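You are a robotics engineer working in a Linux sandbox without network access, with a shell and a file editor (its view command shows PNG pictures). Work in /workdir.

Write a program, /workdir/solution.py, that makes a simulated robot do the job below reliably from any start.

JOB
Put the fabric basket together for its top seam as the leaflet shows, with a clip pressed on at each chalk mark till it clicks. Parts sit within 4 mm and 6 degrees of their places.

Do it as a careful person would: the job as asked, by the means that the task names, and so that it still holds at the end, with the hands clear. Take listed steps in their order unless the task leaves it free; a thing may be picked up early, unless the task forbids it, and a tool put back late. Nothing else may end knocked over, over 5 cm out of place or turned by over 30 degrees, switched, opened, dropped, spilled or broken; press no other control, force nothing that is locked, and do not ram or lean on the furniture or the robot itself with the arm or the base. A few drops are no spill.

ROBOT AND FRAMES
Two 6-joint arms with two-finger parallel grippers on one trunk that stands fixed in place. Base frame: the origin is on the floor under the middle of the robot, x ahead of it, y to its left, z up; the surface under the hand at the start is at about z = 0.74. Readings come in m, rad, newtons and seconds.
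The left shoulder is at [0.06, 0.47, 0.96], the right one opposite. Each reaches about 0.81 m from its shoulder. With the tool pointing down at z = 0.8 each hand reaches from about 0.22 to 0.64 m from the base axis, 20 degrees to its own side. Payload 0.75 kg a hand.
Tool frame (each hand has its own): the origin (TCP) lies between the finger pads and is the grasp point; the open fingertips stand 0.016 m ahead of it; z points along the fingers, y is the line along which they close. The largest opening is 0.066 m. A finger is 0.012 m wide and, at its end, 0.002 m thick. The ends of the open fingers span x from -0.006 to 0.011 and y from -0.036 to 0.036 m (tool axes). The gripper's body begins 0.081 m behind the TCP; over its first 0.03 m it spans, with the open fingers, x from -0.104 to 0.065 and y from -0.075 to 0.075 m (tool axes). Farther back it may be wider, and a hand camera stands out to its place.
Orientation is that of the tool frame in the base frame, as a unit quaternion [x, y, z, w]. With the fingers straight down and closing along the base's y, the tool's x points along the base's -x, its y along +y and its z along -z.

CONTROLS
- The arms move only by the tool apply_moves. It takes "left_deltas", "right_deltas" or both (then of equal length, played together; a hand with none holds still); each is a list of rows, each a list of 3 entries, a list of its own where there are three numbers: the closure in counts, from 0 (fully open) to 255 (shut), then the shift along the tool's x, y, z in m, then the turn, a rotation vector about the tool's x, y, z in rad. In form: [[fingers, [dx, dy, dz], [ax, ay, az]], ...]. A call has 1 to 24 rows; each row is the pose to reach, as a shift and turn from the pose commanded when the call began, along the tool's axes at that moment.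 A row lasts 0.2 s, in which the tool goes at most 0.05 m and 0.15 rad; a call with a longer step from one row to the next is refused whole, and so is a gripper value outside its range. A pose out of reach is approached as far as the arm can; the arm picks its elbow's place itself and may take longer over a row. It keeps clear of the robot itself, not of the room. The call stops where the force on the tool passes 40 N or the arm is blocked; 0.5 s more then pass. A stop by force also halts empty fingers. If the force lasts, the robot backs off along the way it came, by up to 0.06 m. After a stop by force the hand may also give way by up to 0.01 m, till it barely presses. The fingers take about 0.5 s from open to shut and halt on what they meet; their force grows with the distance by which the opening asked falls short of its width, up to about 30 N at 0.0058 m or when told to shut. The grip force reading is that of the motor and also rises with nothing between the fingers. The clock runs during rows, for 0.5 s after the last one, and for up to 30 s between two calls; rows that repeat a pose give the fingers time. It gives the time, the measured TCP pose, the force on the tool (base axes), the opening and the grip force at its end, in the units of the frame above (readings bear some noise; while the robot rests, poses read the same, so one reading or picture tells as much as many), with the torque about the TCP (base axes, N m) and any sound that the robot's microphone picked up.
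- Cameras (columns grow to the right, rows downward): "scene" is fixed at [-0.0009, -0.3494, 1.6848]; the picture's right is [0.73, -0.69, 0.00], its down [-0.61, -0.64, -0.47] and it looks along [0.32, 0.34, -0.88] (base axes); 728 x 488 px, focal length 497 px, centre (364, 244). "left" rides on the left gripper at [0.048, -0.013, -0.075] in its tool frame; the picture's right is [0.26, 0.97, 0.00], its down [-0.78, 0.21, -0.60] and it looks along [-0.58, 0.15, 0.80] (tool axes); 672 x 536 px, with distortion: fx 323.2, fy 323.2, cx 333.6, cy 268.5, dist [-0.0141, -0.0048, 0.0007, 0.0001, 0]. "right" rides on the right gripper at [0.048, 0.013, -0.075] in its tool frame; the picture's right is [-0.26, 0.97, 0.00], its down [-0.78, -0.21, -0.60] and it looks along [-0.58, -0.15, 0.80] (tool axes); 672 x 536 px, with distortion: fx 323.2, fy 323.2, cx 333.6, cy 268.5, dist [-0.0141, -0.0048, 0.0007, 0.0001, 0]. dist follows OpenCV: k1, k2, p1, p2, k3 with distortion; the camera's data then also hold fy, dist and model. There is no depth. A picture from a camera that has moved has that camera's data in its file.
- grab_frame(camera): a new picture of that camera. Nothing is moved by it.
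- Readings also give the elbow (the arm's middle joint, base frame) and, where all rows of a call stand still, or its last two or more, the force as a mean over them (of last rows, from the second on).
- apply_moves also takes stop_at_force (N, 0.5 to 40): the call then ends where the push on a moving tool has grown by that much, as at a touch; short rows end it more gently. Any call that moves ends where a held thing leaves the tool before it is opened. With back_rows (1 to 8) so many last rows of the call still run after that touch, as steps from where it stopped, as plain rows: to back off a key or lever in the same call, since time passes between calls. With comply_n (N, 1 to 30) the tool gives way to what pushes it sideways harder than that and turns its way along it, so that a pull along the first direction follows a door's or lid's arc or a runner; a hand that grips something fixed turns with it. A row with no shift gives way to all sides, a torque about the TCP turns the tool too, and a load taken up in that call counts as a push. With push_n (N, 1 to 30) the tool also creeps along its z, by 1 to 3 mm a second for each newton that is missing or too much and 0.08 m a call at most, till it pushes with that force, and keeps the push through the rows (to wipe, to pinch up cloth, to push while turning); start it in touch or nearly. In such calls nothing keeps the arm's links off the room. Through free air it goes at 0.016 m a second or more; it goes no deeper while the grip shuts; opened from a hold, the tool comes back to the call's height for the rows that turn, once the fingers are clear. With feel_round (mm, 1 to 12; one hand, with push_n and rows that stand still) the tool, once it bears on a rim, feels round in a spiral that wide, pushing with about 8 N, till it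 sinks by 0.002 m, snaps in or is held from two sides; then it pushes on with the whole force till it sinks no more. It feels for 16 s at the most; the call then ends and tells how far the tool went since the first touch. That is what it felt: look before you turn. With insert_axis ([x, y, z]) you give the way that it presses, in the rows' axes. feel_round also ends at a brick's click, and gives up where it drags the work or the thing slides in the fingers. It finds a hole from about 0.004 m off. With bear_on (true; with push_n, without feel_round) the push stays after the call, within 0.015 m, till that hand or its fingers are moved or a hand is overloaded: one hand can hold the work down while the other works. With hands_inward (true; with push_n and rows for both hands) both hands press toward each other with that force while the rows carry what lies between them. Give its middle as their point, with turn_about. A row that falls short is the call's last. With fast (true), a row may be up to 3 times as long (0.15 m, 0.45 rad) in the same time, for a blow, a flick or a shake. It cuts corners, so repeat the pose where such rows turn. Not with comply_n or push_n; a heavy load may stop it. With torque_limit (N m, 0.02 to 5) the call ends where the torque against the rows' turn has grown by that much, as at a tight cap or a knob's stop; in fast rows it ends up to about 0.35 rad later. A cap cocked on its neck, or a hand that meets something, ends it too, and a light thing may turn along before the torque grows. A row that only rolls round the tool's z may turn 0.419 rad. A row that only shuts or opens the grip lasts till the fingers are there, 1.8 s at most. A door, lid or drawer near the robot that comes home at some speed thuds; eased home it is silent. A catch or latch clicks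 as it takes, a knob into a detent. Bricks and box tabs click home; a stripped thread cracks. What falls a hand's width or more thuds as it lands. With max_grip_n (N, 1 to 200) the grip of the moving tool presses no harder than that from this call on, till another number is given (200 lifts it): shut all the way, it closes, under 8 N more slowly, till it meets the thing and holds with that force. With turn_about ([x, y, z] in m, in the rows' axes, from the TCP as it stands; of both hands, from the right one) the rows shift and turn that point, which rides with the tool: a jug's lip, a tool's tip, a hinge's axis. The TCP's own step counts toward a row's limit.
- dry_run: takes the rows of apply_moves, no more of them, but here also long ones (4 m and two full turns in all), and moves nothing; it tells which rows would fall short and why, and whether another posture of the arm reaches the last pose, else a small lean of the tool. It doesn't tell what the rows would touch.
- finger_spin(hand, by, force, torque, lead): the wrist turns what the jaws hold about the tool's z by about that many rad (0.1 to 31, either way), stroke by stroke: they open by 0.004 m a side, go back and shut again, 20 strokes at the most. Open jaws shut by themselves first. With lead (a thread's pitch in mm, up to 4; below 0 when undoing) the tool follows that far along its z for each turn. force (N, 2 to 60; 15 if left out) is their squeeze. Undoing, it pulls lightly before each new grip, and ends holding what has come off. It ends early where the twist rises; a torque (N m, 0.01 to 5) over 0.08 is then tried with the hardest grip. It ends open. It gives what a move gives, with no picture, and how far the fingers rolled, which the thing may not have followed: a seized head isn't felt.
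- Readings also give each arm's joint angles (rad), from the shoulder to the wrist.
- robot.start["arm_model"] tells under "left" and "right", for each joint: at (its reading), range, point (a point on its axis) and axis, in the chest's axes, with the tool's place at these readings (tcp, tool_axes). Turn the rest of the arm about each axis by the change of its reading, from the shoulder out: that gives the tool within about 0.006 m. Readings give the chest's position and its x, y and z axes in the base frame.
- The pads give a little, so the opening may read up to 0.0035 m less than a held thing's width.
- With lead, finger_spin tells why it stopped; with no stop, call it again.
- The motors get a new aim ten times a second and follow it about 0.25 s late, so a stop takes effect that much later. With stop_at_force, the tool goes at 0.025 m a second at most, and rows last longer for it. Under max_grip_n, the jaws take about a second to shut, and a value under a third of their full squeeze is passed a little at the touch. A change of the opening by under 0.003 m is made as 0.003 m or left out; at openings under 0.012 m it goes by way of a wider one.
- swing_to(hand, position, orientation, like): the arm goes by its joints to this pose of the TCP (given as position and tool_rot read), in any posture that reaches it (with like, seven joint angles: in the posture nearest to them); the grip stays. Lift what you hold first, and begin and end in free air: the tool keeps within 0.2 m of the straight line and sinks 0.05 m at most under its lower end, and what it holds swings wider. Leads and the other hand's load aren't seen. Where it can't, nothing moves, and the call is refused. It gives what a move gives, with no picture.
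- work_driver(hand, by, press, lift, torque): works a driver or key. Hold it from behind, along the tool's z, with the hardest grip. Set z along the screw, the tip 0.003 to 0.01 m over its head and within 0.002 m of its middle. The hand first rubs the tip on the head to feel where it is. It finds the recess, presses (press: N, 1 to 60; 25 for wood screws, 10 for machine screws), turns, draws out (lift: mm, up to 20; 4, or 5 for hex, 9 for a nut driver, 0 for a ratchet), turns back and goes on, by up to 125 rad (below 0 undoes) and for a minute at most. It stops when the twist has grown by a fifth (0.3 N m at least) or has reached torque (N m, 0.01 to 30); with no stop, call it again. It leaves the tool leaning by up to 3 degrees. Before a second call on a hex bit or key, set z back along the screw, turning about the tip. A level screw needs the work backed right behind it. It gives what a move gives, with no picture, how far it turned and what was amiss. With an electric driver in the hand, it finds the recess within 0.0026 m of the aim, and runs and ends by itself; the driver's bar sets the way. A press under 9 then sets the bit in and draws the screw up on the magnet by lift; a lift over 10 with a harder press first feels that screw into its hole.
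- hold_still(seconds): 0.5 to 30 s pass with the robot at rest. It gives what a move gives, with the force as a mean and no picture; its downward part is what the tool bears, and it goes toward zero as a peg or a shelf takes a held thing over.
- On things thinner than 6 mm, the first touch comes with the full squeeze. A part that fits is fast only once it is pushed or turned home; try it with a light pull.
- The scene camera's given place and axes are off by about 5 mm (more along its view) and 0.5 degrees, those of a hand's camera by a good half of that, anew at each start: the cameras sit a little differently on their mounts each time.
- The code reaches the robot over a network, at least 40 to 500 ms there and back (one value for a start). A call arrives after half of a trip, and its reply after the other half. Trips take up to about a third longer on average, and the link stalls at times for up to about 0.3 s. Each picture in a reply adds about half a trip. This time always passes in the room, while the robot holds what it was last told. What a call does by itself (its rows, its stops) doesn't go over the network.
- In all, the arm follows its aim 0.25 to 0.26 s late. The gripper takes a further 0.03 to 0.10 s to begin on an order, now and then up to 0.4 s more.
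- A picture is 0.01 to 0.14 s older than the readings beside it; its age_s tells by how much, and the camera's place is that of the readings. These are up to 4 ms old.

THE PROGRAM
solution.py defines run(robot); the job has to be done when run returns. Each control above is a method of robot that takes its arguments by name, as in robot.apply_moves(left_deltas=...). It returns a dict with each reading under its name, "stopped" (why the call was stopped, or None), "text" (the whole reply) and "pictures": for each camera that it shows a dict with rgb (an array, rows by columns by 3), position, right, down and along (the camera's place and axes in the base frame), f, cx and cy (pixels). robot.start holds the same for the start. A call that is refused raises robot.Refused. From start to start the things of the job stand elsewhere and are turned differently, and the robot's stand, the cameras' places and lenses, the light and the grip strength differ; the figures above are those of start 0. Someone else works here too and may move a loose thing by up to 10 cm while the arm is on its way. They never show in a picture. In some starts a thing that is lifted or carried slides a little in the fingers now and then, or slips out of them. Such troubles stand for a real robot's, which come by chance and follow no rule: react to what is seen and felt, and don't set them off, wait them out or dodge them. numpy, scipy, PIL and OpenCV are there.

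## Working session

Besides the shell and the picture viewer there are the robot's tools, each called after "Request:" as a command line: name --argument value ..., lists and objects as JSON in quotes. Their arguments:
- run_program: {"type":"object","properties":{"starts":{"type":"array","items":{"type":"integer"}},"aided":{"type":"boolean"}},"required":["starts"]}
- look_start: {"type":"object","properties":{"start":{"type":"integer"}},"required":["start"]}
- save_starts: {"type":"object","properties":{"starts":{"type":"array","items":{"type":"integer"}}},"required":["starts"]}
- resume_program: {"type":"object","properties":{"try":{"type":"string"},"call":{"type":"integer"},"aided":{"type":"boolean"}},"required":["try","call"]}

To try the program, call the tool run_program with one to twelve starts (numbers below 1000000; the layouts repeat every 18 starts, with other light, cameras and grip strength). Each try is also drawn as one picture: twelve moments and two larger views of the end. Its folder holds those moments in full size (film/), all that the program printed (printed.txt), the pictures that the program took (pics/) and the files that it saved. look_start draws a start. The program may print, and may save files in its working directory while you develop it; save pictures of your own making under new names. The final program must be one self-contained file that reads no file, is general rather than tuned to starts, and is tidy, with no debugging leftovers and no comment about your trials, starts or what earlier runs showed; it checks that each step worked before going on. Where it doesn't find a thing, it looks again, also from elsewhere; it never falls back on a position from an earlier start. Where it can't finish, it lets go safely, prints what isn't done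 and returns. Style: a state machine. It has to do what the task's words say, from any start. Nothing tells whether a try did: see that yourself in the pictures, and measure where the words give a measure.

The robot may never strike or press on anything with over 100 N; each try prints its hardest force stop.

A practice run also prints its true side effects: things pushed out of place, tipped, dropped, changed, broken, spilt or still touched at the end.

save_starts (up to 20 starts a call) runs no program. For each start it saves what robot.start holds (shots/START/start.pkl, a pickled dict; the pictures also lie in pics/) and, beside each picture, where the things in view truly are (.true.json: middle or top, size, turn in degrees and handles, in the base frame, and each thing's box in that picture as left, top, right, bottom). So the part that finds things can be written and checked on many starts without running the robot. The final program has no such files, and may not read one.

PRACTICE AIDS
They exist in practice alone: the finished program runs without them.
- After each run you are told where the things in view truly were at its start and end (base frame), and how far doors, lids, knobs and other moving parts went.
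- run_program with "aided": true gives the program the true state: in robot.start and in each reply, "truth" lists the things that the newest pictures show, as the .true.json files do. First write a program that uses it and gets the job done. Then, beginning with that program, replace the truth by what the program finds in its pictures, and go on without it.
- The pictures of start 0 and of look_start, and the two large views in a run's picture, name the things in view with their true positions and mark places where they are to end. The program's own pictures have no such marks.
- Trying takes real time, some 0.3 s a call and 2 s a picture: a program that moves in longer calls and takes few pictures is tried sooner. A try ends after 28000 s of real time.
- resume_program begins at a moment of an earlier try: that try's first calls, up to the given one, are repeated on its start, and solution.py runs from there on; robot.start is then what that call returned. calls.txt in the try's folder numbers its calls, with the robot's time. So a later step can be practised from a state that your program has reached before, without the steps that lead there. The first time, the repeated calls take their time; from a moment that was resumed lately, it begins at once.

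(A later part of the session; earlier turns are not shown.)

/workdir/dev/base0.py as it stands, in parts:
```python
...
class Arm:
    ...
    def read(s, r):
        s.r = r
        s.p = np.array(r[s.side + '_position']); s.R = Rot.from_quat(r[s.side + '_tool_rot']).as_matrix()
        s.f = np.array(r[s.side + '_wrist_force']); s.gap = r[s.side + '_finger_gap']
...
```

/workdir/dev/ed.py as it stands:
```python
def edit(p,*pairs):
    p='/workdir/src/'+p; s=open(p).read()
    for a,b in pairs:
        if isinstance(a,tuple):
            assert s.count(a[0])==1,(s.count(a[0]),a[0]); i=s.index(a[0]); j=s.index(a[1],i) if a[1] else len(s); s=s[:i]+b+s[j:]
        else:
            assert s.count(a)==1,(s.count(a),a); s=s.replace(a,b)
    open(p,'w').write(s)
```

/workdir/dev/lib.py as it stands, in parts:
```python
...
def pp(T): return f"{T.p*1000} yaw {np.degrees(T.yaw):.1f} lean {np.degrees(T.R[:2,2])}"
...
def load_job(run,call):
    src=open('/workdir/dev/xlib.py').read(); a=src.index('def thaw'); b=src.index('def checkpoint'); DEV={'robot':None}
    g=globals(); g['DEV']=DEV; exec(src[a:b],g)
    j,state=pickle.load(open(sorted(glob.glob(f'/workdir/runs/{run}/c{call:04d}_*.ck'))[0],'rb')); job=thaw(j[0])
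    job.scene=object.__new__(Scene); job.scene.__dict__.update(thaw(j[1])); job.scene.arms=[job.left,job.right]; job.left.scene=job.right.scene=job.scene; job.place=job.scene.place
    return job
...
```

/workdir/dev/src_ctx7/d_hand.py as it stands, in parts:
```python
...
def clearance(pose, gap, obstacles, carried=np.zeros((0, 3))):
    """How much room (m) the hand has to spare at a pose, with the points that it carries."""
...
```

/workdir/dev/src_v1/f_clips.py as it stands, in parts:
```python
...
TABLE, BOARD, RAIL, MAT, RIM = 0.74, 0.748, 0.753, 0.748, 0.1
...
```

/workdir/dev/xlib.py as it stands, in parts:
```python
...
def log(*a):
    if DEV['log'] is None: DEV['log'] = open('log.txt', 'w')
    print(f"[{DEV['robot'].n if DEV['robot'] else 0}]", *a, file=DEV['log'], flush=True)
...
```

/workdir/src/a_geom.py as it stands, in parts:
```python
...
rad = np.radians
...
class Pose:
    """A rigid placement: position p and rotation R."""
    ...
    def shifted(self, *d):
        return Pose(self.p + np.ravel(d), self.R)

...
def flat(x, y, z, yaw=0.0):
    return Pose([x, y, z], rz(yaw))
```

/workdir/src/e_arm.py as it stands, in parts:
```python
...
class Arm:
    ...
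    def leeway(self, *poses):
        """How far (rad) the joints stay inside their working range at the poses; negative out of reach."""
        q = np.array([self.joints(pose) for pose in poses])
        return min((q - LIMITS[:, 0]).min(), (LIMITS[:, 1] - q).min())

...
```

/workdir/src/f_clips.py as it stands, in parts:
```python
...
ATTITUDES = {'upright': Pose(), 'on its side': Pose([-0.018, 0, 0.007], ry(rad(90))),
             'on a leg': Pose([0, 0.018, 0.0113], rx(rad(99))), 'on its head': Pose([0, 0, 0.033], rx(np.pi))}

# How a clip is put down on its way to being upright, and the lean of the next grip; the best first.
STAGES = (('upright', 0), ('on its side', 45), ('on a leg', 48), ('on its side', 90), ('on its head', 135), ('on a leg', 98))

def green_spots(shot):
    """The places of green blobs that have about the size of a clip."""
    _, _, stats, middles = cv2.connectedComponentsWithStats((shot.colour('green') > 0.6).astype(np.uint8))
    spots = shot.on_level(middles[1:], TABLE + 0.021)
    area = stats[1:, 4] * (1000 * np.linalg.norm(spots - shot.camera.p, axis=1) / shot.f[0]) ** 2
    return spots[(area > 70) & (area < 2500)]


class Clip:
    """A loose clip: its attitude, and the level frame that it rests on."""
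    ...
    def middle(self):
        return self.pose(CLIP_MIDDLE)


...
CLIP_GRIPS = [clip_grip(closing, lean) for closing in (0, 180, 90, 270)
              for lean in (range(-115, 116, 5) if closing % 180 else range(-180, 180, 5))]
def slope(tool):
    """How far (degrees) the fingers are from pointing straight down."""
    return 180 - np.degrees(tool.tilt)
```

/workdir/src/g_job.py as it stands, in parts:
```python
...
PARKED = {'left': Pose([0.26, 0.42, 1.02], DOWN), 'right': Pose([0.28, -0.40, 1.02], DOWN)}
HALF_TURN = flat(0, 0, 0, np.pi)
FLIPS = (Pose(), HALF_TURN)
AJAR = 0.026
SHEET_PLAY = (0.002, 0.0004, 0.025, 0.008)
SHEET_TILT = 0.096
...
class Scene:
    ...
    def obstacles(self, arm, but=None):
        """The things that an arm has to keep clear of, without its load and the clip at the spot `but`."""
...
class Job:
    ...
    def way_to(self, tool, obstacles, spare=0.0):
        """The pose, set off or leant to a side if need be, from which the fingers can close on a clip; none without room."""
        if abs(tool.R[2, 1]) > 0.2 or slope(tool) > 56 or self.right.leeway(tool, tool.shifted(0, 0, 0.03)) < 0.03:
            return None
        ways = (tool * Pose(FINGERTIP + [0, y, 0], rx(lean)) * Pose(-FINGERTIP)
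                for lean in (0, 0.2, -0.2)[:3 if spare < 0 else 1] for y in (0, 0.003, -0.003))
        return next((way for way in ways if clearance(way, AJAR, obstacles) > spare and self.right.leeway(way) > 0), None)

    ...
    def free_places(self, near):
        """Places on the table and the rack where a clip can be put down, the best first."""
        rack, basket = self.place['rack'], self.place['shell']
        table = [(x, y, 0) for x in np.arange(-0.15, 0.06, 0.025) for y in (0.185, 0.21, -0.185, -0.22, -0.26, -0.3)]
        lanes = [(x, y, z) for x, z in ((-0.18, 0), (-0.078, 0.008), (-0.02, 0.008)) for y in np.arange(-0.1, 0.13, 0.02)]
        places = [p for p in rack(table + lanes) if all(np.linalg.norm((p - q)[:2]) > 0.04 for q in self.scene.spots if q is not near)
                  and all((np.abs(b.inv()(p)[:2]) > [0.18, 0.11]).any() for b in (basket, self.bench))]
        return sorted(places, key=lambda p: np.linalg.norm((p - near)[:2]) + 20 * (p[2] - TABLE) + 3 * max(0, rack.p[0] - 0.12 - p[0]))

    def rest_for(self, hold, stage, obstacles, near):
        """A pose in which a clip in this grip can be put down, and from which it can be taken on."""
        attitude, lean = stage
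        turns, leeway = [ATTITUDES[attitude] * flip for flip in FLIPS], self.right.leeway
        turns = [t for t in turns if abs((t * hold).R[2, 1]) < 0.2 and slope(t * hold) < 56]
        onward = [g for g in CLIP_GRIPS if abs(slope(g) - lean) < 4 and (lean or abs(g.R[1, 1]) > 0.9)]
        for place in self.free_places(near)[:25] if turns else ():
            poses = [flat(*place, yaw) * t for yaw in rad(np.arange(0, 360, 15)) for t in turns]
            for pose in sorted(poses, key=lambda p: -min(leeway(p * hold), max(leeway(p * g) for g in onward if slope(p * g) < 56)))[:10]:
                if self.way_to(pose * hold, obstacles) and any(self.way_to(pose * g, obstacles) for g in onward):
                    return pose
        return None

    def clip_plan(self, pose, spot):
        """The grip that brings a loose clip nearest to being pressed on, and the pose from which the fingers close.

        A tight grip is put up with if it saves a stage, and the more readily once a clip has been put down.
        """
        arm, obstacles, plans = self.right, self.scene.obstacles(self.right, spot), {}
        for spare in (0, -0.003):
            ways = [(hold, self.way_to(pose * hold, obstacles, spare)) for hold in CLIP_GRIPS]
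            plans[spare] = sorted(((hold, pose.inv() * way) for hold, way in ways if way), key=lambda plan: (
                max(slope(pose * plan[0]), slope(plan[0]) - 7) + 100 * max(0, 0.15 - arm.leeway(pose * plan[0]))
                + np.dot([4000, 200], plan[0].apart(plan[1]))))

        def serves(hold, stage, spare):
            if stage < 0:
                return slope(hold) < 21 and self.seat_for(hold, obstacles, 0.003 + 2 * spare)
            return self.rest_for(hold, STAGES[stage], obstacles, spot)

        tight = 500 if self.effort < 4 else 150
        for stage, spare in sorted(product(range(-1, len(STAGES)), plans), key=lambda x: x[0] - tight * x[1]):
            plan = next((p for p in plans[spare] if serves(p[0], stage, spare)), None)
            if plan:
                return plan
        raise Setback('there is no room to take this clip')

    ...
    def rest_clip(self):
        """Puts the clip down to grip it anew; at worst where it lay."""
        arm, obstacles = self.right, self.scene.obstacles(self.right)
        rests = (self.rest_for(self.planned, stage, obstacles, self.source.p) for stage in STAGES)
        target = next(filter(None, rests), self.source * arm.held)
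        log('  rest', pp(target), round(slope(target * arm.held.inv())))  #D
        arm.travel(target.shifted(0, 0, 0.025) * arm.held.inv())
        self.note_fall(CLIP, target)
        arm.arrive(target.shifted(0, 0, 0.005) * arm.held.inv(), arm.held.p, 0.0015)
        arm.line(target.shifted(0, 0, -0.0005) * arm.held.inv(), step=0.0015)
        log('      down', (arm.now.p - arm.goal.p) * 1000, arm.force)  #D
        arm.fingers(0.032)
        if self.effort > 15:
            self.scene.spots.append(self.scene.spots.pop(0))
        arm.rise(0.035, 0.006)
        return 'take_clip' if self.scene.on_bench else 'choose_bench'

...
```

Request:
run_program --starts '[55,57,66,68,70,59,72,73,75,76]' --aided true

```text
start 55: the program ran to its end; ended at 1639 s after 742 calls; force stops 0; side effects: none; picture: runs/041_start55/film.png
truly, at the start (base frame, m): basket shell middle [0.415, 0.081, 0.79], turned -77.0 degrees; striped lining middle [0.517, 0.458, 0.796], turned 120.0 degrees; base pad middle [0.334, 0.374, 0.765], turned -89.0 degrees; long stiffener middle [0.523, -0.148, 0.794], turned -90.0 degrees; short stiffener middle [0.522, -0.3, 0.777], turned -90.0 degrees; basket handle middle [0.419, -0.138, 0.8], turned -90.0 degrees; long stiffener middle [0.473, -0.148, 0.794], turned -90.0 degrees; short stiffener middle [0.472, -0.3, 0.777], turned -90.0 degrees; basket handle middle [0.419, -0.282, 0.8], turned -90.0 degrees; binding clip middle [0.391, -0.085, 0.764], turned 34.0 degrees; binding clip middle [0.359, -0.18, 0.769], turned -90.0 degrees; binding clip middle [0.359, -0.24, 0.769], turned -90.0 degrees; binding clip middle [0.386, -0.314, 0.764], turned 15.0 degrees; binding clip middle [0.338, -0.126, 0.764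], turned -26.0 degrees; binding clip middle [0.317, -0.21, 0.764], turned -76.0 degrees; binding clip middle [0.299, -0.24, 0.769], turned -90.0 degrees
truly, at the end (base frame, m): basket shell middle [0.507, -0.471, 0.79], turned 177.0 degrees; striped lining middle [0.507, -0.471, 0.792], turned 177.0 degrees; base pad middle [0.507, -0.472, 0.765], turned -3.0 degrees; long stiffener middle [0.503, -0.536, 0.79], turned 177.0 degrees; short stiffener middle [0.417, -0.467, 0.773], turned -93.0 degrees; basket handle middle [0.417, -0.466, 0.854], turned -93.0 degrees; long stiffener middle [0.511, -0.406, 0.79], turned -3.0 degrees; basket handle middle [0.596, -0.476, 0.854], turned -93.0 degrees; binding clip middle [0.531, -0.407, 0.838], turned -3.0 degrees; binding clip middle [0.447, -0.403, 0.838], turned 177.0 degrees; binding clip middle [0.483, -0.535, 0.838], turned 177.0 degrees; binding clip middle [0.441, -0.533, 0.838], turned -3.0 degrees; binding clip middle [0.489, -0.405, 0.838], turned -3.0 degrees; binding clip middle [0.567, -0.539, 0.838], turned -3.0 degrees; binding clip middle [0.525, -0.537, 0.838], turned -3.0 degrees; binding clip middle [0.573, -0.409, 0.838], turned -3.0 degrees
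Setback in lower_sheet: the short stiffener has missed its gap
Setback in take_clip: the grip has missed
Setback in press_clip: the clip has not clicked
Setback in press_clip: the clip has not clicked
Setback in press_clip: the clip does not come over its mark
Setback in press_clip: the clip does not come over its mark

start 57: the program ran to its end; ended at 1748 s after 817 calls; force stops 0; side effects: none; picture: runs/041_start57/film.png
truly, at the start (base frame, m): basket shell middle [0.44, 0.083, 0.79], turned -84.0 degrees; striped lining middle [0.49, 0.365, 0.796], turned -94.0 degrees; base pad middle [0.301, 0.312, 0.765], turned -103.0 degrees; long stiffener middle [0.523, -0.148, 0.794], turned -90.0 degrees; short stiffener middle [0.522, -0.3, 0.777], turned -90.0 degrees; basket handle middle [0.419, -0.138, 0.8], turned -90.0 degrees; long stiffener middle [0.473, -0.148, 0.794], turned -90.0 degrees; short stiffener middle [0.472, -0.3, 0.777], turned -90.0 degrees; basket handle middle [0.419, -0.282, 0.8], turned -90.0 degrees; binding clip middle [0.433, -0.039, 0.747], turned -86.0 degrees; binding clip middle [0.376, -0.163, 0.764], turned 92.0 degrees; binding clip middle [0.359, -0.24, 0.769], turned -90.0 degrees; binding clip middle [0.393, -0.305, 0.764], turned -20.0 degrees; binding clip middle [0.296, -0.015, 0.747], turned 164.0 degrees; binding clip middle [0.325, -0.196, 0.764], turned 14.0 degrees; binding clip middle [0.279, -0.213, 0.764], turned -127.0 degrees
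truly, at the end (base frame, m): basket shell middle [0.452, -0.467, 0.79], turned 0.0 degrees; striped lining middle [0.452, -0.466, 0.792], turned 0.0 degrees; base pad middle [0.45, -0.465, 0.765], turned -180.0 degrees; long stiffener middle [0.452, -0.531, 0.79], turned -180.0 degrees; basket handle middle [0.363, -0.466, 0.854], turned -90.0 degrees; long stiffener middle [0.452, -0.401, 0.79], turned 0.0 degrees; basket handle middle [0.543, -0.467, 0.854], turned -90.0 degrees; binding clip middle [0.473, -0.401, 0.838], turned 180.0 degrees; binding clip middle [0.431, -0.402, 0.838], turned 0.0 degrees; binding clip middle [0.473, -0.532, 0.838], turned 180.0 degrees; binding clip middle [0.389, -0.532, 0.838], turned 179.0 degrees; binding clip middle [0.515, -0.401, 0.838], turned -1.0 degrees; binding clip middle [0.515, -0.531, 0.838], turned 180.0 degrees; binding clip middle [0.389, -0.402, 0.838], turned 0.0 degrees; binding clip middle [0.431, -0.532, 0.838], turned 180.0 degrees; basket parts board middle [0.416, 0.37, 0.744], turned -94.0 degrees
Setback in lower_sheet: the short stiffener has missed its gap
Setback in lower_sheet: the handle has missed its gap

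start 66: the program ran to its end; ended at 1126 s after 597 calls; force stops 0; side effects: none; picture: runs/041_start66/film.png
truly, at the start (base frame, m): basket shell middle [0.411, 0.062, 0.79], turned -94.0 degrees; striped lining middle [0.495, 0.444, 0.796], turned 87.0 degrees; base pad middle [0.325, 0.384, 0.765], turned -100.0 degrees; long stiffener middle [0.523, -0.148, 0.794], turned -90.0 degrees; short stiffener middle [0.522, -0.3, 0.777], turned -90.0 degrees; basket handle middle [0.419, -0.138, 0.8], turned -90.0 degrees; long stiffener middle [0.473, -0.148, 0.794], turned -90.0 degrees; short stiffener middle [0.472, -0.3, 0.777], turned -90.0 degrees; basket handle middle [0.419, -0.282, 0.8], turned -90.0 degrees; binding clip middle [0.443, -0.075, 0.764], turned -93.0 degrees; binding clip middle [0.359, -0.18, 0.769], turned -90.0 degrees; binding clip middle [0.359, -0.24, 0.769], turned -90.0 degrees; binding clip middle [0.386, -0.335, 0.764], turned -76.0 degrees; binding clip middle [0.222, -0.019, 0.749], turned -137.0 degrees; binding clip middle [0.283, -0.154, 0.764], turned -50.0 degrees; binding clip middle [0.325, -0.216, 0.764], turned 61.0 degrees
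truly, at the end (base frame, m): basket shell middle [0.455, -0.471, 0.79], turned 0.0 degrees; striped lining middle [0.455, -0.471, 0.792], turned 180.0 degrees; base pad middle [0.456, -0.47, 0.765], turned 180.0 degrees; long stiffener middle [0.455, -0.536, 0.79], turned 180.0 degrees; basket handle middle [0.366, -0.469, 0.854], turned -90.0 degrees; long stiffener middle [0.456, -0.406, 0.79], turned 0.0 degrees; basket handle middle [0.545, -0.471, 0.854], turned -90.0 degrees; binding clip middle [0.476, -0.406, 0.838], turned 179.0 degrees; binding clip middle [0.392, -0.406, 0.838], turned 179.0 degrees; binding clip middle [0.475, -0.536, 0.838], turned -180.0 degrees; binding clip middle [0.391, -0.536, 0.838], turned 0.0 degrees; binding clip middle [0.518, -0.406, 0.838], turned 179.0 degrees; binding clip middle [0.434, -0.406, 0.838], turned 0.0 degrees; binding clip middle [0.517, -0.537, 0.838], turned 0.0 degrees; binding clip middle [0.433, -0.536, 0.838], turned 0.0 degrees; basket parts board middle [0.4, 0.37, 0.744], turned -100.0 degrees
Setback in check_insert: the pad sat too high

start 68: the program ran to its end; ended at 1175 s after 595 calls; force stops 0; side effects: none; picture: runs/041_start68/film.png
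truly, at the start (base frame, m): basket shell middle [0.482, 0.047, 0.79], turned -90.0 degrees; striped lining middle [0.521, 0.313, 0.796], turned -92.0 degrees; base pad middle [0.371, 0.319, 0.765], turned -92.0 degrees; long stiffener middle [0.573, -0.198, 0.794], turned -90.0 degrees; short stiffener middle [0.572, -0.35, 0.777], turned -90.0 degrees; basket handle middle [0.469, -0.188, 0.8], turned -90.0 degrees; long stiffener middle [0.523, -0.198, 0.794], turned -90.0 degrees; short stiffener middle [0.522, -0.35, 0.777], turned -90.0 degrees; basket handle middle [0.469, -0.332, 0.8], turned -90.0 degrees; binding clip middle [0.392, -0.165, 0.764], turned 85.0 degrees; binding clip middle [0.409, -0.23, 0.769], turned -90.0 degrees; binding clip middle [0.409, -0.29, 0.769], turned -90.0 degrees; binding clip middle [0.492, -0.349, 0.764], turned 76.0 degrees; binding clip middle [0.349, -0.17, 0.769], turned -90.0 degrees; binding clip middle [0.325, -0.227, 0.764], turned 145.0 degrees; binding clip middle [0.292, -0.304, 0.749], turned 81.0 degrees
truly, at the end (base frame, m): basket shell middle [0.451, -0.52, 0.79], turned -2.0 degrees; striped lining middle [0.451, -0.52, 0.792], turned -2.0 degrees; base pad middle [0.453, -0.519, 0.765], turned 178.0 degrees; long stiffener middle [0.45, -0.585, 0.79], turned 178.0 degrees; basket handle middle [0.362, -0.517, 0.854], turned -92.0 degrees; long stiffener middle [0.454, -0.455, 0.79], turned -2.0 degrees; basket handle middle [0.542, -0.523, 0.854], turned -92.0 degrees; binding clip middle [0.474, -0.456, 0.838], turned -2.0 degrees; binding clip middle [0.39, -0.453, 0.838], turned 178.0 degrees; binding clip middle [0.47, -0.586, 0.838], turned 178.0 degrees; binding clip middle [0.428,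 -0.585, 0.838], turned -2.0 degrees; binding clip middle [0.516, -0.457, 0.838], turned -1.0 degrees; binding clip middle [0.432, -0.455, 0.838], turned -1.0 degrees; binding clip middle [0.512, -0.587, 0.838], turned 179.0 degrees; binding clip middle [0.386, -0.584, 0.838], turned -2.0 degrees; basket parts board middle [0.447, 0.316, 0.744], turned -92.0 degrees
Setback in put_insert: the part does not hang in the hand as it should
Setback in put_insert: the part does not hang in the hand as it should

start 70: the program ran to its end; ended at 1428 s after 681 calls; force stops 0; side effects: none; picture: runs/041_start70/film.png
truly, at the start (base frame, m): basket shell middle [0.485, 0.013, 0.79], turned -77.0 degrees; striped lining middle [0.531, 0.32, 0.796], turned -90.0 degrees; base pad middle [0.366, 0.41, 0.765], turned -67.0 degrees; long stiffener middle [0.573, -0.198, 0.794], turned -90.0 degrees; short stiffener middle [0.572, -0.35, 0.777], turned -90.0 degrees; basket handle middle [0.469, -0.188, 0.8], turned -90.0 degrees; long stiffener middle [0.523, -0.198, 0.794], turned -90.0 degrees; short stiffener middle [0.522, -0.35, 0.777], turned -90.0 degrees; basket handle middle [0.469, -0.332, 0.8], turned -90.0 degrees; binding clip middle [0.431, -0.179, 0.764], turned 59.0 degrees; binding clip middle [0.379, -0.242, 0.764], turned 93.0 degrees; binding clip middle [0.409, -0.29, 0.769], turned -90.0 degrees; binding clip middle [0.409, -0.35, 0.769], turned -90.0 degrees; binding clip middle [0.304, -0.037, 0.749], turned -170.0 degrees; binding clip middle [0.324, -0.259, 0.764], turned 151.0 degrees; binding clip middle [0.316, -0.326, 0.764], turned 172.0 degrees
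truly, at the end (base frame, m): basket shell middle [0.447, -0.511, 0.79], turned -2.0 degrees; striped lining middle [0.446, -0.511, 0.792], turned -2.0 degrees; base pad middle [0.447, -0.511, 0.765], turned 178.0 degrees; long stiffener middle [0.445, -0.576, 0.79], turned 178.0 degrees; short stiffener middle [0.357, -0.508, 0.773], turned -92.0 degrees; basket handle middle [0.356, -0.508, 0.854], turned -92.0 degrees; long stiffener middle [0.449, -0.447, 0.79], turned -2.0 degrees; basket handle middle [0.536, -0.513, 0.854], turned -92.0 degrees; binding clip middle [0.47, -0.447, 0.838], turned -2.0 degrees; binding clip middle [0.386, -0.444, 0.838], turned -2.0 degrees; binding clip middle [0.466, -0.577, 0.838], turned -2.0 degrees; binding clip middle [0.512, -0.448, 0.838], turned 178.0 degrees; binding clip middle [0.428, -0.446, 0.838], turned -2.0 degrees; binding clip middle [0.508, -0.579, 0.838], turned 178.0 degrees; basket parts board middle [0.457, 0.32, 0.744], turned -90.0 degrees; basket parts board middle [0.452, -0.26, 0.756], turned -90.0 degrees

start 59: the program ran to its end; ended at 1364 s after 659 calls; force stops 0; side effects: none; picture: runs/041_start59/film.png
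truly, at the start (base frame, m): basket shell middle [0.488, 0.072, 0.79], turned -96.0 degrees; striped lining middle [0.579, 0.353, 0.796], turned -70.0 degrees; base pad middle [0.415, 0.352, 0.765], turned -89.0 degrees; long stiffener middle [0.623, -0.148, 0.794], turned -90.0 degrees; short stiffener middle [0.622, -0.3, 0.777], turned -90.0 degrees; basket handle middle [0.519, -0.138, 0.8], turned -90.0 degrees; long stiffener middle [0.573, -0.148, 0.794], turned -90.0 degrees; short stiffener middle [0.572, -0.3, 0.777], turned -90.0 degrees; basket handle middle [0.519, -0.282, 0.8], turned -90.0 degrees; binding clip middle [0.419, -0.041, 0.749], turned -8.0 degrees; binding clip middle [0.415, -0.158, 0.764], turned 161.0 degrees; binding clip middle [0.459, -0.24, 0.769], turned -90.0 degrees; binding clip middle [0.4, -0.346, 0.764], turned 162.0 degrees; binding clip middle [0.344, -0.044, 0.756], turned -108.0 degrees; binding clip middle [0.339, -0.182, 0.756], turned 92.0 degrees; binding clip middle [0.38, -0.206, 0.764], turned -1.0 degrees
truly, at the end (base frame, m): basket shell middle [0.434, -0.468, 0.79], turned 180.0 degrees; striped lining middle [0.434, -0.468, 0.792], turned 180.0 degrees; base pad middle [0.433, -0.467, 0.765], turned 179.0 degrees; long stiffener middle [0.433, -0.533, 0.79], turned 0.0 degrees; basket handle middle [0.343, -0.467, 0.854], turned 90.0 degrees; long stiffener middle [0.435, -0.403, 0.79], turned -1.0 degrees; basket handle middle [0.524, -0.467, 0.854], turned -90.0 degrees; binding clip middle [0.498, -0.403, 0.838], turned 179.0 degrees; binding clip middle [0.414, -0.403, 0.838], turned 179.0 degrees; binding clip middle [0.455, -0.533, 0.838], turned 179.0 degrees; binding clip middle [0.371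, -0.533, 0.838], turned 0.0 degrees; binding clip middle [0.456, -0.403, 0.838], turned 179.0 degrees; binding clip middle [0.372, -0.402, 0.838], turned -1.0 degrees; binding clip middle [0.497, -0.533, 0.838], turned 0.0 degrees; binding clip middle [0.413, -0.533, 0.838], turned 179.0 degrees; basket parts board middle [0.491, 0.353, 0.744], turned -89.0 degrees
Setback in take_insert: the pad is no longer there
Setback in take_clip: the grip has missed

start 72: the program ran to its end; ended at 1171 s after 584 calls; force stops 0; side effects: none; picture: runs/041_start72/film.png
truly, at the start (base frame, m): basket shell middle [0.435, 0.065, 0.79], turned -92.0 degrees; striped lining middle [0.47, 0.367, 0.796], turned -99.0 degrees; base pad middle [0.322, 0.39, 0.765], turned -99.0 degrees; long stiffener middle [0.523, -0.148, 0.794], turned -90.0 degrees; short stiffener middle [0.522, -0.3, 0.777], turned -90.0 degrees; basket handle middle [0.419, -0.138, 0.8], turned -90.0 degrees; long stiffener middle [0.473, -0.148, 0.794], turned -90.0 degrees; short stiffener middle [0.472, -0.3, 0.777], turned -90.0 degrees; basket handle middle [0.419, -0.282, 0.8], turned -90.0 degrees; binding clip middle [0.325, 0.012, 0.749], turned -173.0 degrees; binding clip middle [0.335, -0.157, 0.764], turned 87.0 degrees; binding clip middle [0.359, -0.24, 0.769], turned -90.0 degrees; binding clip middle [0.367, -0.354, 0.764], turned 47.0 degrees; binding clip middle [0.245, -0.09, 0.756], turned -21.0 degrees; binding clip middle [0.25, -0.223, 0.756], turned 94.0 degrees; binding clip middle [0.279, -0.244, 0.764], turned -5.0 degrees
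truly, at the end (base frame, m): basket shell middle [0.448, -0.468, 0.79], turned 179.0 degrees; striped lining middle [0.449, -0.468, 0.792], turned 180.0 degrees; base pad middle [0.447, -0.469, 0.765], turned 180.0 degrees; long stiffener middle [0.449, -0.533, 0.79], turned 179.0 degrees; short stiffener middle [0.359, -0.468, 0.773], turned -90.0 degrees; basket handle middle [0.358, -0.467, 0.854], turned -90.0 degrees; long stiffener middle [0.449, -0.403, 0.79], turned 0.0 degrees; basket handle middle [0.538, -0.468, 0.854], turned -91.0 degrees; binding clip middle [0.512, -0.404, 0.838], turned 179.0 degrees; binding clip middle [0.428, -0.403, 0.838], turned -1.0 degrees; binding clip middle [0.469, -0.533, 0.838], turned -1.0 degrees; binding clip middle [0.385, -0.532, 0.838], turned -1.0 degrees; binding clip middle [0.47, -0.403, 0.838], turned -2.0 degrees; binding clip middle [0.386, -0.402, 0.838], turned 180.0 degrees; binding clip middle [0.511, -0.534, 0.838], turned -1.0 degrees; binding clip middle [0.427, -0.533, 0.838], turned 180.0 degrees

start 73: the program ran to its end; ended at 1439 s after 686 calls; force stops 0; side effects: none; picture: runs/041_start73/film.png
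truly, at the start (base frame, m): basket shell middle [0.415, 0.081, 0.79], turned -77.0 degrees; striped lining middle [0.517, 0.458, 0.796], turned 120.0 degrees; base pad middle [0.334, 0.374, 0.765], turned -89.0 degrees; long stiffener middle [0.523, -0.148, 0.794], turned -90.0 degrees; short stiffener middle [0.522, -0.3, 0.777], turned -90.0 degrees; basket handle middle [0.419, -0.138, 0.8], turned -90.0 degrees; long stiffener middle [0.473, -0.148, 0.794], turned -90.0 degrees; short stiffener middle [0.472, -0.3, 0.777], turned -90.0 degrees; basket handle middle [0.419, -0.282, 0.8], turned -90.0 degrees; binding clip middle [0.391, -0.085, 0.764], turned 34.0 degrees; binding clip middle [0.359, -0.18, 0.769], turned -90.0 degrees; binding clip middle [0.359, -0.24, 0.769], turned -90.0 degrees; binding clip middle [0.386, -0.314, 0.764], turned 15.0 degrees; binding clip middle [0.338, -0.126, 0.764], turned -26.0 degrees; binding clip middle [0.317, -0.21, 0.764], turned -76.0 degrees; binding clip middle [0.299, -0.24, 0.769], turned -90.0 degrees
truly, at the end (base frame, m): basket shell middle [0.508, -0.467, 0.79], turned 0.0 degrees; striped lining middle [0.507, -0.467, 0.792], turned 0.0 degrees; base pad middle [0.509, -0.468, 0.765], turned -1.0 degrees; long stiffener middle [0.507, -0.532, 0.79], turned 179.0 degrees; short stiffener middle [0.418, -0.466, 0.773], turned -90.0 degrees; basket handle middle [0.418, -0.467, 0.854], turned -90.0 degrees; long stiffener middle [0.509, -0.402, 0.79], turned 0.0 degrees; basket handle middle [0.599, -0.468, 0.854], turned -90.0 degrees; binding clip middle [0.529, -0.402, 0.838], turned -1.0 degrees; binding clip middle [0.445, -0.402, 0.838], turned 179.0 degrees; binding clip middle [0.486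, -0.532, 0.838], turned 179.0 degrees; binding clip middle [0.444, -0.532, 0.838], turned -1.0 degrees; binding clip middle [0.487, -0.402, 0.838], turned -1.0 degrees; binding clip middle [0.57, -0.533, 0.838], turned 179.0 degrees; binding clip middle [0.528, -0.532, 0.838], turned 179.0 degrees; binding clip middle [0.571, -0.402, 0.838], turned -1.0 degrees
Setback in put_insert: the shell is not where it was
Setback in take_clip: the clip is no longer there
Setback in take_clip: there is no clip at this spot
Setback in press_clip: the clip has not clicked

start 75: the program ran to its end; ended at 1933 s after 864 calls; force stops 0; side effects: none; picture: runs/041_start75/film.png
truly, at the start (base frame, m): basket shell middle [0.44, 0.083, 0.79], turned -84.0 degrees; striped lining middle [0.49, 0.365, 0.796], turned -94.0 degrees; base pad middle [0.301, 0.312, 0.765], turned -103.0 degrees; long stiffener middle [0.523, -0.148, 0.794], turned -90.0 degrees; short stiffener middle [0.522, -0.3, 0.777], turned -90.0 degrees; basket handle middle [0.419, -0.138, 0.8], turned -90.0 degrees; long stiffener middle [0.473, -0.148, 0.794], turned -90.0 degrees; short stiffener middle [0.472, -0.3, 0.777], turned -90.0 degrees; basket handle middle [0.419, -0.282, 0.8], turned -90.0 degrees; binding clip middle [0.433, -0.039, 0.747], turned -86.0 degrees; binding clip middle [0.376, -0.163, 0.764], turned 92.0 degrees; binding clip middle [0.359, -0.24, 0.769], turned -90.0 degrees; binding clip middle [0.393, -0.305, 0.764], turned -20.0 degrees; binding clip middle [0.296, -0.015, 0.747], turned 164.0 degrees; binding clip middle [0.325, -0.196, 0.764], turned 14.0 degrees; binding clip middle [0.279, -0.213, 0.764], turned -127.0 degrees
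truly, at the end (base frame, m): basket shell middle [0.456, -0.47, 0.79], turned -1.0 degrees; striped lining middle [0.456, -0.47, 0.792], turned -1.0 degrees; base pad middle [0.456, -0.469, 0.765], turned 179.0 degrees; long stiffener middle [0.455, -0.535, 0.79], turned 179.0 degrees; basket handle middle [0.367, -0.468, 0.854], turned -91.0 degrees; long stiffener middle [0.457, -0.405, 0.79], turned -1.0 degrees; basket handle middle [0.547, -0.472, 0.854], turned -91.0 degrees; binding clip middle [0.409, -0.022, 0.747], turned 30.0 degrees; binding clip middle [0.394, -0.404, 0.838], turned 179.0 degrees; binding clip middle [0.475, -0.536, 0.838], turned 179.0 degrees; binding clip middle [0.337, 0.0, 0.747], turned 14.0 degrees; binding clip middle [0.517, -0.537, 0.838], turned 179.0 degrees; binding clip middle [0.436, -0.405, 0.838], turned 179.0 degrees; binding clip middle [0.433, -0.535, 0.838], turned 178.0 degrees; basket parts board middle [0.416, 0.37, 0.744], turned -94.0 degrees; basket parts board middle [0.406, -0.21, 0.756], turned -90.0 degrees
Setback in check_insert: the pad sat too high
Not done: clip, clip

start 76: the program ran to its end; ended at 1084 s after 544 calls; force stops 0; side effects: none; picture: runs/041_start76/film.png
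truly, at the start (base frame, m): basket shell middle [0.496, 0.075, 0.79], turned -76.0 degrees; striped lining middle [0.571, 0.364, 0.796], turned -93.0 degrees; base pad middle [0.422, 0.372, 0.765], turned -93.0 degrees; long stiffener middle [0.623, -0.148, 0.794], turned -90.0 degrees; short stiffener middle [0.622, -0.3, 0.777], turned -90.0 degrees; basket handle middle [0.519, -0.138, 0.8], turned -90.0 degrees; long stiffener middle [0.573, -0.148, 0.794], turned -90.0 degrees; short stiffener middle [0.572, -0.3, 0.777], turned -90.0 degrees; basket handle middle [0.519, -0.282, 0.8], turned -90.0 degrees; binding clip middle [0.46, -0.078, 0.764], turned -126.0 degrees; binding clip middle [0.459, -0.18, 0.769], turned -90.0 degrees; binding clip middle [0.459, -0.24, 0.769], turned -90.0 degrees; binding clip middle [0.439, -0.27, 0.764], turned -6.0 degrees; binding clip middle [0.333, -0.074, 0.756], turned -166.0 degrees; binding clip middle [0.419, -0.15, 0.764], turned 92.0 degrees; binding clip middle [0.376, -0.198, 0.764], turned -93.0 degrees
truly, at the end (base frame, m): basket shell middle [0.455, -0.472, 0.79], turned 179.0 degrees; striped lining middle [0.455, -0.471, 0.792], turned 179.0 degrees; base pad middle [0.454, -0.473, 0.765], turned -1.0 degrees; long stiffener middle [0.455, -0.536, 0.79], turned -1.0 degrees; short stiffener middle [0.365, -0.47, 0.773], turned 90.0 degrees; basket handle middle [0.366, -0.471, 0.854], turned 90.0 degrees; long stiffener middle [0.456, -0.406, 0.79], turned -1.0 degrees; basket handle middle [0.546, -0.472, 0.854], turned -91.0 degrees; binding clip middle [0.477, -0.407, 0.838], turned 179.0 degrees; binding clip middle [0.393, -0.406, 0.838], turned 179.0 degrees; binding clip middle [0.475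, -0.537, 0.838], turned -1.0 degrees; binding clip middle [0.391, -0.536, 0.838], turned 179.0 degrees; binding clip middle [0.519, -0.407, 0.838], turned 179.0 degrees; binding clip middle [0.435, -0.406, 0.838], turned -1.0 degrees; binding clip middle [0.517, -0.537, 0.838], turned 0.0 degrees; binding clip middle [0.433, -0.536, 0.838], turned 178.0 degrees
```

```bash
cd /workdir; cat > dev/c.sh <<'E'
#!/bin/bash
# c.sh RUN : clip story
grep -E "^\[[0-9]+\]   (clip|grip|rest) |SETBACK|snap$" /workdir/runs/$1/log.txt | grep -v "##" | awk '{gsub(/[][]/," "); $1=$1; if($2=="clip"){s=""; for(i=3;i<=NF;i++){if($i=="lean")break; s=s" "($i ~ /^[-0-9.]+$/? sprintf("%.0f",$i):$i)}; printf "\n%s%s", $1,s} else if($2=="grip") printf " | grip %s/%s", $(NF-1),$NF; else if($2=="rest") printf " | rest %.0f %.0f %.0f yaw %s sl %s",$3,$4,$5,$7,$NF; else if($2=="press") printf " | SNAP %s",$3; else printf " | %s", substr($0,index($0,"in ")+3,50)}'; echo
E
chmod +x dev/c.sh; dev/c.sh 041_start75 | cut -c1-140; dev/c.sh 041_start57 | cut -c1-140
```

```text
 | check_insert: the pad sat too high
331 upright 386 -304 748 yaw 160 | grip 5/5 | SNAP 14
354 upright 324 -274 748 yaw 68 | grip 0/0 | SNAP 14
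379 upright 351 -240 753 yaw 90 | grip 0/0 | SNAP 14
401 upright 317 -196 748 yaw 16 | grip 5/5 | SNAP 14
425 upright 368 -163 748 yaw 93 | grip 0/0 | SNAP 14
454 upright 272 -214 748 yaw 54 | grip 0/0 | SNAP 14
478 on its side 426 -38 740 yaw 96 | grip 0/90 | rest 416 -16 748 yaw -150.0 sl 0
497 on its side 399 -26 740 yaw -150 | grip 45/45 | rest 416 -16 748 yaw -150.0 sl 45
516 on its side 407 -22 740 yaw -148 | grip 30/60 | rest 416 -16 748 yaw -150.0 sl 30
536 on its side 405 -23 740 yaw -147 | grip 25/65 | rest 416 -16 748 yaw -150.0 sl 25
556 on its side 403 -23 740 yaw -148 | grip 45/45 | rest 416 -16 748 yaw -150.0 sl 45
575 on its side 407 -23 740 yaw -148 | grip 30/60 | rest 416 -16 748 yaw -150.0 sl 30
592 on its side 290 -14 740 yaw 76 | grip 15/75 | rest 343 5 748 yaw -165.0 sl 15
615 on its side 403 -24 740 yaw -148 | grip 45/45 | rest 416 -16 748 yaw -150.0 sl 45
636 on its side 327 1 740 yaw -165 | grip 40/50 | rest 343 5 748 yaw -165.0 sl 40
655 on its side 406 -22 740 yaw -150 | grip 30/60 | rest 416 -16 748 yaw -150.0 sl 30
672 on its side 328 1 740 yaw -165 | grip 40/50 | rest 343 5 748 yaw -165.0 sl 40
692 on its side 404 -23 740 yaw -152 | grip 30/60 | rest 416 -16 748 yaw -150.0 sl 30
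710 on its side 328 0 740 yaw -165 | grip 40/50 | rest 343 5 748 yaw -165.0 sl 40
730 on its side 405 -25 740 yaw -148 | grip 30/60 | rest 416 -16 748 yaw -150.0 sl 30
749 on its side 328 0 740 yaw -165 | grip 40/50 | rest 343 5 748 yaw -165.0 sl 40
767 on its side 404 -24 740 yaw -148 | grip 45/45 | rest 416 -16 748 yaw -150.0 sl 45
786 on its side 329 2 740 yaw -165 | grip 40/50 | rest 343 5 748 yaw -165.0 sl 40
806 on its side 408 -22 740 yaw -150 | grip 30/60 | rest 416 -16 748 yaw -150.0 sl 30
828 on its side 329 1 740 yaw -165 | grip 40/50 | rest 343 5 748 yaw -165.0 sl 40
846 on its side 403 -24 740 yaw -150 | grip 45/45
 | lower_sheet: the short stiffener has missed its ga | lower_sheet: the handle has missed its gap
414 upright 386 -303 748 yaw 159 | grip 5/5 | SNAP 14
447 upright 325 -274 748 yaw 70 | grip 0/0 | SNAP 14
471 upright 351 -240 753 yaw 92 | grip 0/0 | SNAP 14
499 upright 318 -196 748 yaw 14 | grip 5/5 | SNAP 14
532 upright 272 -214 748 yaw 54 | grip 5/5 | SNAP 14
561 upright 368 -163 748 yaw 94 | grip 0/0 | SNAP 14
587 on its side 426 -38 740 yaw 96 | grip 0/90 | rest 416 -15 747 yaw -150.0 sl 0
605 on its side 399 -24 740 yaw -150 | grip 45/45 | rest 416 -15 747 yaw -150.0 sl 45
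624 on its side 408 -21 740 yaw -148 | grip 30/60 | rest 416 -15 747 yaw -150.0 sl 30
647 on its side 403 -23 740 yaw -148 | grip 45/45 | rest 416 -15 747 yaw -150.0 sl 45
664 on its side 407 -21 740 yaw -148 | grip 30/60 | rest 416 -15 747 yaw -150.0 sl 30
683 on its side 403 -23 740 yaw -148 | grip 45/45 | rest 416 -15 747 yaw -150.0 sl 45
704 on its side 290 -14 740 yaw 75 | grip 15/75 | rest 263 14 747 yaw -45.0 sl 15
727 on its side 405 -21 740 yaw -150 | grip 35/55 | rest 426 -24 740 yaw 0.0 sl 55
746 on its side 274 3 740 yaw -46 | grip 50/40 | rest 376 1 740 yaw 15.0 sl 40
768 upright 430 -23 740 yaw -2 | grip 0/0 | SNAP 14
796 upright 381 4 740 yaw 14 | grip 5/5 | SNAP 14
```

```bash
cd /workdir; cat > dev/t76.py <<'E'
exec(open('/workdir/dev/lib.py').read())
for run,call,att,base in (('041_start75',497,'on its side',flat(.399,-.026,.74,rad(-150))),('041_start75',636,'on its side',flat(.327,.001,.74,rad(-165)))):
    f=sorted(glob.glob(f'runs/{run}/c*_take_clip.ck')); call=max(n for n in (int(x.split('/c')[-1][:4]) for x in f) if n<call)
    job=load_job(run,call); arm=job.right; sc=job.scene; rack=job.place['rack']
    clip=Clip(att,base); sc.spots=[p for p in sc.spots if np.linalg.norm(p-clip.middle)>0.03]; spot=clip.middle.copy(); sc.spots.append(spot); pose=clip.pose
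    ob=sc.obstacles(arm,spot); print(run,pp(rack),np.array(sc.spots)*1000, np.degrees(arm.offset))
    for g in CLIP_GRIPS:
        t=pose*g
        if abs(t.R[2,1])>0.2 or slope(t)>62 or round(slope(g))>60: continue
        cl=[clearance(t,AJAR,[o])*1000 for o in ob]; i=np.argmin(cl)
        up=[flat(.42,-.02,.74,rad(y))*g for y in range(0,360,15)]
        print(f' lean {slope(g):.0f} across {g.R[0,1]:.0f} {g.R[1,1]:.0f} slope {slope(t):.0f} leeway {arm.leeway(t,t.shifted(0,0,.03)):.2f} clear {cl[i]:.1f} table {clearance(t,AJAR,[])*1000:.1f} upright: table {clearance(up[0],AJAR,[])*1000:.1f} leeway {max(arm.leeway(u) for u in up):.2f}', [a for a in STAGES[:2] if job.way_to(t,ob,-0.003) and job.rest_for(g,a,ob,spot)])
E
time python3 dev/t76.py
```

```text
041_start75 [ 400.65 -209.77  740.71] yaw 0.1 lean [0. 0.] [[291.43 -15.08 761.  ]
 [399.   -26.   747.  ]] [-0.   -0.45  1.12  0.99 -0.18 -0.15]
 lean 60 across 0 1 slope 30 leeway 0.10 clear 1.8 table 1.8 upright: table -4.9 leeway 0.26 [('on its side', 45)]
 lean 55 across 0 1 slope 35 leeway 0.04 clear -7.1 table 1.4 upright: table 4.1 leeway 0.30 [('on its side', 45)]
 lean 50 across 0 1 slope 40 leeway 0.03 clear -8.2 table 1.1 upright: table 7.6 leeway 0.32 []
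 lean 45 across 0 1 slope 45 leeway 0.07 clear -7.3 table -3.9 upright: table 7.8 leeway 0.31 []
 lean 40 across 0 1 slope 50 leeway -0.06 clear -16.9 table -16.9 upright: table 8.1 leeway 0.29 []
 lean 35 across 0 1 slope 55 leeway -0.22 clear -29.8 table -29.8 upright: table 8.4 leeway 0.31 []
 lean 30 across 0 1 slope 60 leeway -0.32 clear -42.4 table -42.4 upright: table 8.8 leeway 0.32 []
 lean 30 across -0 -1 slope 60 leeway -0.31 clear -12.3 table -11.9 upright: table 8.8 leeway 0.33 []
 lean 35 across -0 -1 slope 55 leeway -0.20 clear -7.0 table -2.9 upright: table 8.4 leeway 0.30 []
 lean 40 across -0 -1 slope 50 leeway -0.03 clear -2.6 table 0.6 upright: table 8.1 leeway 0.29 []
 lean 45 across -0 -1 slope 45 leeway 0.07 clear 0.8 table 0.8 upright: table 3.1 leeway 0.31 [('on its side', 45)]
 lean 50 across -0 -1 slope 40 leeway 0.03 clear 1.1 table 1.1 upright: table -9.9 leeway 0.31 []
 lean 55 across -0 -1 slope 35 leeway 0.05 clear 1.4 table 1.4 upright: table -22.8 leeway 0.29 [('on its side', 45)]
 lean 60 across -0 -1 slope 30 leeway 0.12 clear 1.8 table 1.8 upright: table -35.4 leeway 0.25 [('on its side', 45)]
041_start75 [ 400.65 -209.77  740.71] yaw 0.1 lean [0. 0.] [[400.45 -24.77 761.  ]
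 [327.     1.   747.  ]] [-0.   -0.45  1.12  0.99 -0.18 -0.15]
 lean 60 across 0 1 slope 30 leeway 0.35 clear -23.4 table 1.8 upright: table -4.9 leeway 0.26 []
 lean 55 across 0 1 slope 35 leeway 0.34 clear -31.3 table 1.4 upright: table 4.1 leeway 0.30 []
 lean 50 across 0 1 slope 40 leeway 0.35 clear -43.1 table 1.1 upright: table 7.6 leeway 0.32 []
 lean 45 across 0 1 slope 45 leeway 0.34 clear -44.8 table -3.9 upright: table 7.8 leeway 0.31 []
 lean 40 across 0 1 slope 50 leeway 0.32 clear -39.5 table -16.9 upright: table 8.1 leeway 0.29 []
 lean 35 across 0 1 slope 55 leeway 0.29 clear -33.1 table -29.8 upright: table 8.4 leeway 0.31 []
 lean 30 across 0 1 slope 60 leeway 0.25 clear -42.4 table -42.4 upright: table 8.8 leeway 0.32 []
 lean 30 across -0 -1 slope 60 leeway 0.27 clear -26.2 table -11.9 upright: table 8.8 leeway 0.33 []
 lean 35 across -0 -1 slope 55 leeway 0.30 clear -15.8 table -2.9 upright: table 8.4 leeway 0.30 []
 lean 40 across -0 -1 slope 50 leeway 0.33 clear -3.1 table 0.6 upright: table 8.1 leeway 0.29 [('on its side', 45)]
 lean 45 across -0 -1 slope 45 leeway 0.35 clear 0.8 table 0.8 upright: table 3.1 leeway 0.31 [('on its side', 45)]
 lean 50 across -0 -1 slope 40 leeway 0.35 clear 1.1 table 1.1 upright: table -9.9 leeway 0.31 [('on its side', 45)]
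 lean 55 across -0 -1 slope 35 leeway 0.34 clear 1.4 table 1.4 upright: table -22.8 leeway 0.29 [('on its side', 45)]
 lean 60 across -0 -1 slope 30 leeway 0.36 clear 1.8 table 1.8 upright: table -35.4 leeway 0.25 [('on its side', 45)]
real	0m15.770s
user	0m11.375s
sys	0m0.184s
```

```bash
cd /workdir; cat > /tmp/e4.py <<'E'
exec(open('dev/ed.py').read())
edit('f_clips.py',(("# How a clip is put down on its way","def green_spots"),'''
'''),
("""    return 180 - np.degrees(tool.tilt)
""","""    return 180 - np.degrees(tool.tilt)


def can_rest(attitude, grip):
    \"\"\"Whether a grip can take a clip from the bare table in some attitude, or put it there.\"\"\"
    tool = flat(0, 0, TABLE) * attitude * grip
    return abs(tool.R[2, 1]) < 0.2 and slope(tool) < 56 and clearance(tool, AJAR, []) > 0


@lru_cache
def onward_grips(stage):
    \"\"\"The grips that take a clip from one of its stages on to an earlier one.\"\"\"
    attitude, lean, after = STAGES[stage]
    grips = [g for g in CLIP_GRIPS if abs(slope(g) - lean) < 9 and can_rest(ATTITUDES[attitude], g)]
    if after is None:
        return [g for g in grips if abs(g.R[1, 1]) > 0.9]
    return [g for g in grips if any(can_rest(ATTITUDES[after] * flip, g) for flip in FLIPS)]
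"""),
("""

def green_spots""","""
# How a clip is put down on its way to being pressed on, the lean of the next grip and its next attitude; the best first.
STAGES = (('upright', 0, None), ('on its side', 47, 'upright'), ('on a leg', 50, 'upright'), ('on its side', 90, 'on its side'),
          ('on its head', 135, 'on its side'), ('on a leg', 98, 'on a leg'))


def green_spots"""))
edit('g_job.py',("""HALF_TURN = flat(0, 0, 0, np.pi)
FLIPS = (Pose(), HALF_TURN)
AJAR = 0.026
""",""),
("for y in (0.185, 0.21, -0.185, -0.22, -0.26, -0.3)]","for y in (0.19, 0.22, 0.25, -0.185, -0.22, -0.26, -0.3)]"),
(("    def rest_for(","    def clip_plan("),'''    def rest_for(self, hold, stage, obstacles, near):
        """A pose in which a clip in this grip can be put down, and from which it can be taken on."""
        attitude, leeway = ATTITUDES[STAGES[stage][0]], self.right.leeway
        turns, onward = [attitude * flip for flip in FLIPS if can_rest(attitude * flip, hold)], onward_grips(stage)
        for place in self.free_places(near)[:25] if turns else ():
            frames = [flat(*place, yaw) for yaw in rad(np.arange(0, 360, 15))]
            options = [(leeway(f * t * hold), f, t, g) for f in frames for t in turns for g in [None]]
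            rated = [(min(room, leeway(f * attitude * g)), f * t, f * attitude * g) for room, f, t, _ in options if room > 0.08 for g in onward]
            for room, pose, then in sorted(rated, key=lambda option: -option[0]):
                if room > 0.1 and self.way_to(pose * hold, obstacles) and self.way_to(then, obstacles):
                    return pose
        return None

'''),
("self.rest_for(hold, STAGES[stage], obstacles, spot)","self.rest_for(hold, stage, obstacles, spot)"),
("self.source.p) for stage in STAGES)","self.source.p) for stage in range(len(STAGES)))"))
E
python3 /tmp/e4.py; sed -n 1,30p src/a_geom.py; grep -n "def flat" -A8 src/a_geom.py; sed -n 60,85p src/a_geom.py; sed -n 1,20p src/f_clips.py
```

```text
from contextlib import suppress
from functools import lru_cache
from itertools import product

import numpy as np
import cv2
from scipy.optimize import least_squares
from scipy.spatial.transform import Rotation

rad = np.radians
DOWN = np.diag([-1.0, 1.0, -1.0])
UP = np.array([0.0, 0.0, 1.0])


# ---------------------------------------------------------------- geometry

def turn(vector):
    return cv2.Rodrigues(np.asarray(vector, float))[0]


def turn_of(R):
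    return Rotation.from_matrix(R).as_rotvec()


def rx(a):
    return turn([a, 0, 0])


def ry(a):
    return turn([0, a, 0])
84:def flat(x, y, z, yaw=0.0):
85-    return Pose([x, y, z], rz(yaw))

    def shifted(self, *d):
        return Pose(self.p + np.ravel(d), self.R)

    def turned(self, R, about):
        """Turned by R, given in the outer axes, about an outer point."""
        return Pose(about + R @ (self.p - about), R @ self.R)

    def toward(self, other, share):
        return Pose(self.p + share * (other.p - self.p),
                    self.R @ turn(share * turn_of(self.R.T @ other.R)))

    def apart(self, other):
        return np.linalg.norm(self.p - other.p), np.linalg.norm(turn_of(self.R.T @ other.R))

    @property
    def yaw(self):
        return np.arctan2(self.R[1, 0], self.R[0, 0])

    @property
    def tilt(self):
        return np.arccos(np.clip(self.R[2, 2], -1, 1))


def flat(x, y, z, yaw=0.0):
    return Pose([x, y, z], rz(yaw))


# ---------------------------------------------------------------- clips

CLIP_MIDDLE = np.array([0, 0, 0.018])
ATTITUDES = {'upright': Pose(), 'on its side': Pose([-0.018, 0, 0.007], ry(rad(90))),
             'on a leg': Pose([0, 0.018, 0.0113], rx(rad(99))), 'on its head': Pose([0, 0, 0.033], rx(np.pi))}

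# How a clip is put down on its way to being pressed on, the lean of the next grip and its next attitude; the best first.
STAGES = (('upright', 0, None), ('on its side', 47, 'upright'), ('on a leg', 50, 'upright'), ('on its side', 90, 'on its side'),
          ('on its head', 135, 'on its side'), ('on a leg', 98, 'on a leg'))


def green_spots(shot):
    """The places of green blobs that have about the size of a clip."""
    _, _, stats, middles = cv2.connectedComponentsWithStats((shot.colour('green') > 0.6).astype(np.uint8))
    spots = shot.on_level(middles[1:], TABLE + 0.021)
    area = stats[1:, 4] * (1000 * np.linalg.norm(spots - shot.camera.p, axis=1) / shot.f[0]) ** 2
    return spots[(area > 70) & (area < 2500)]
```

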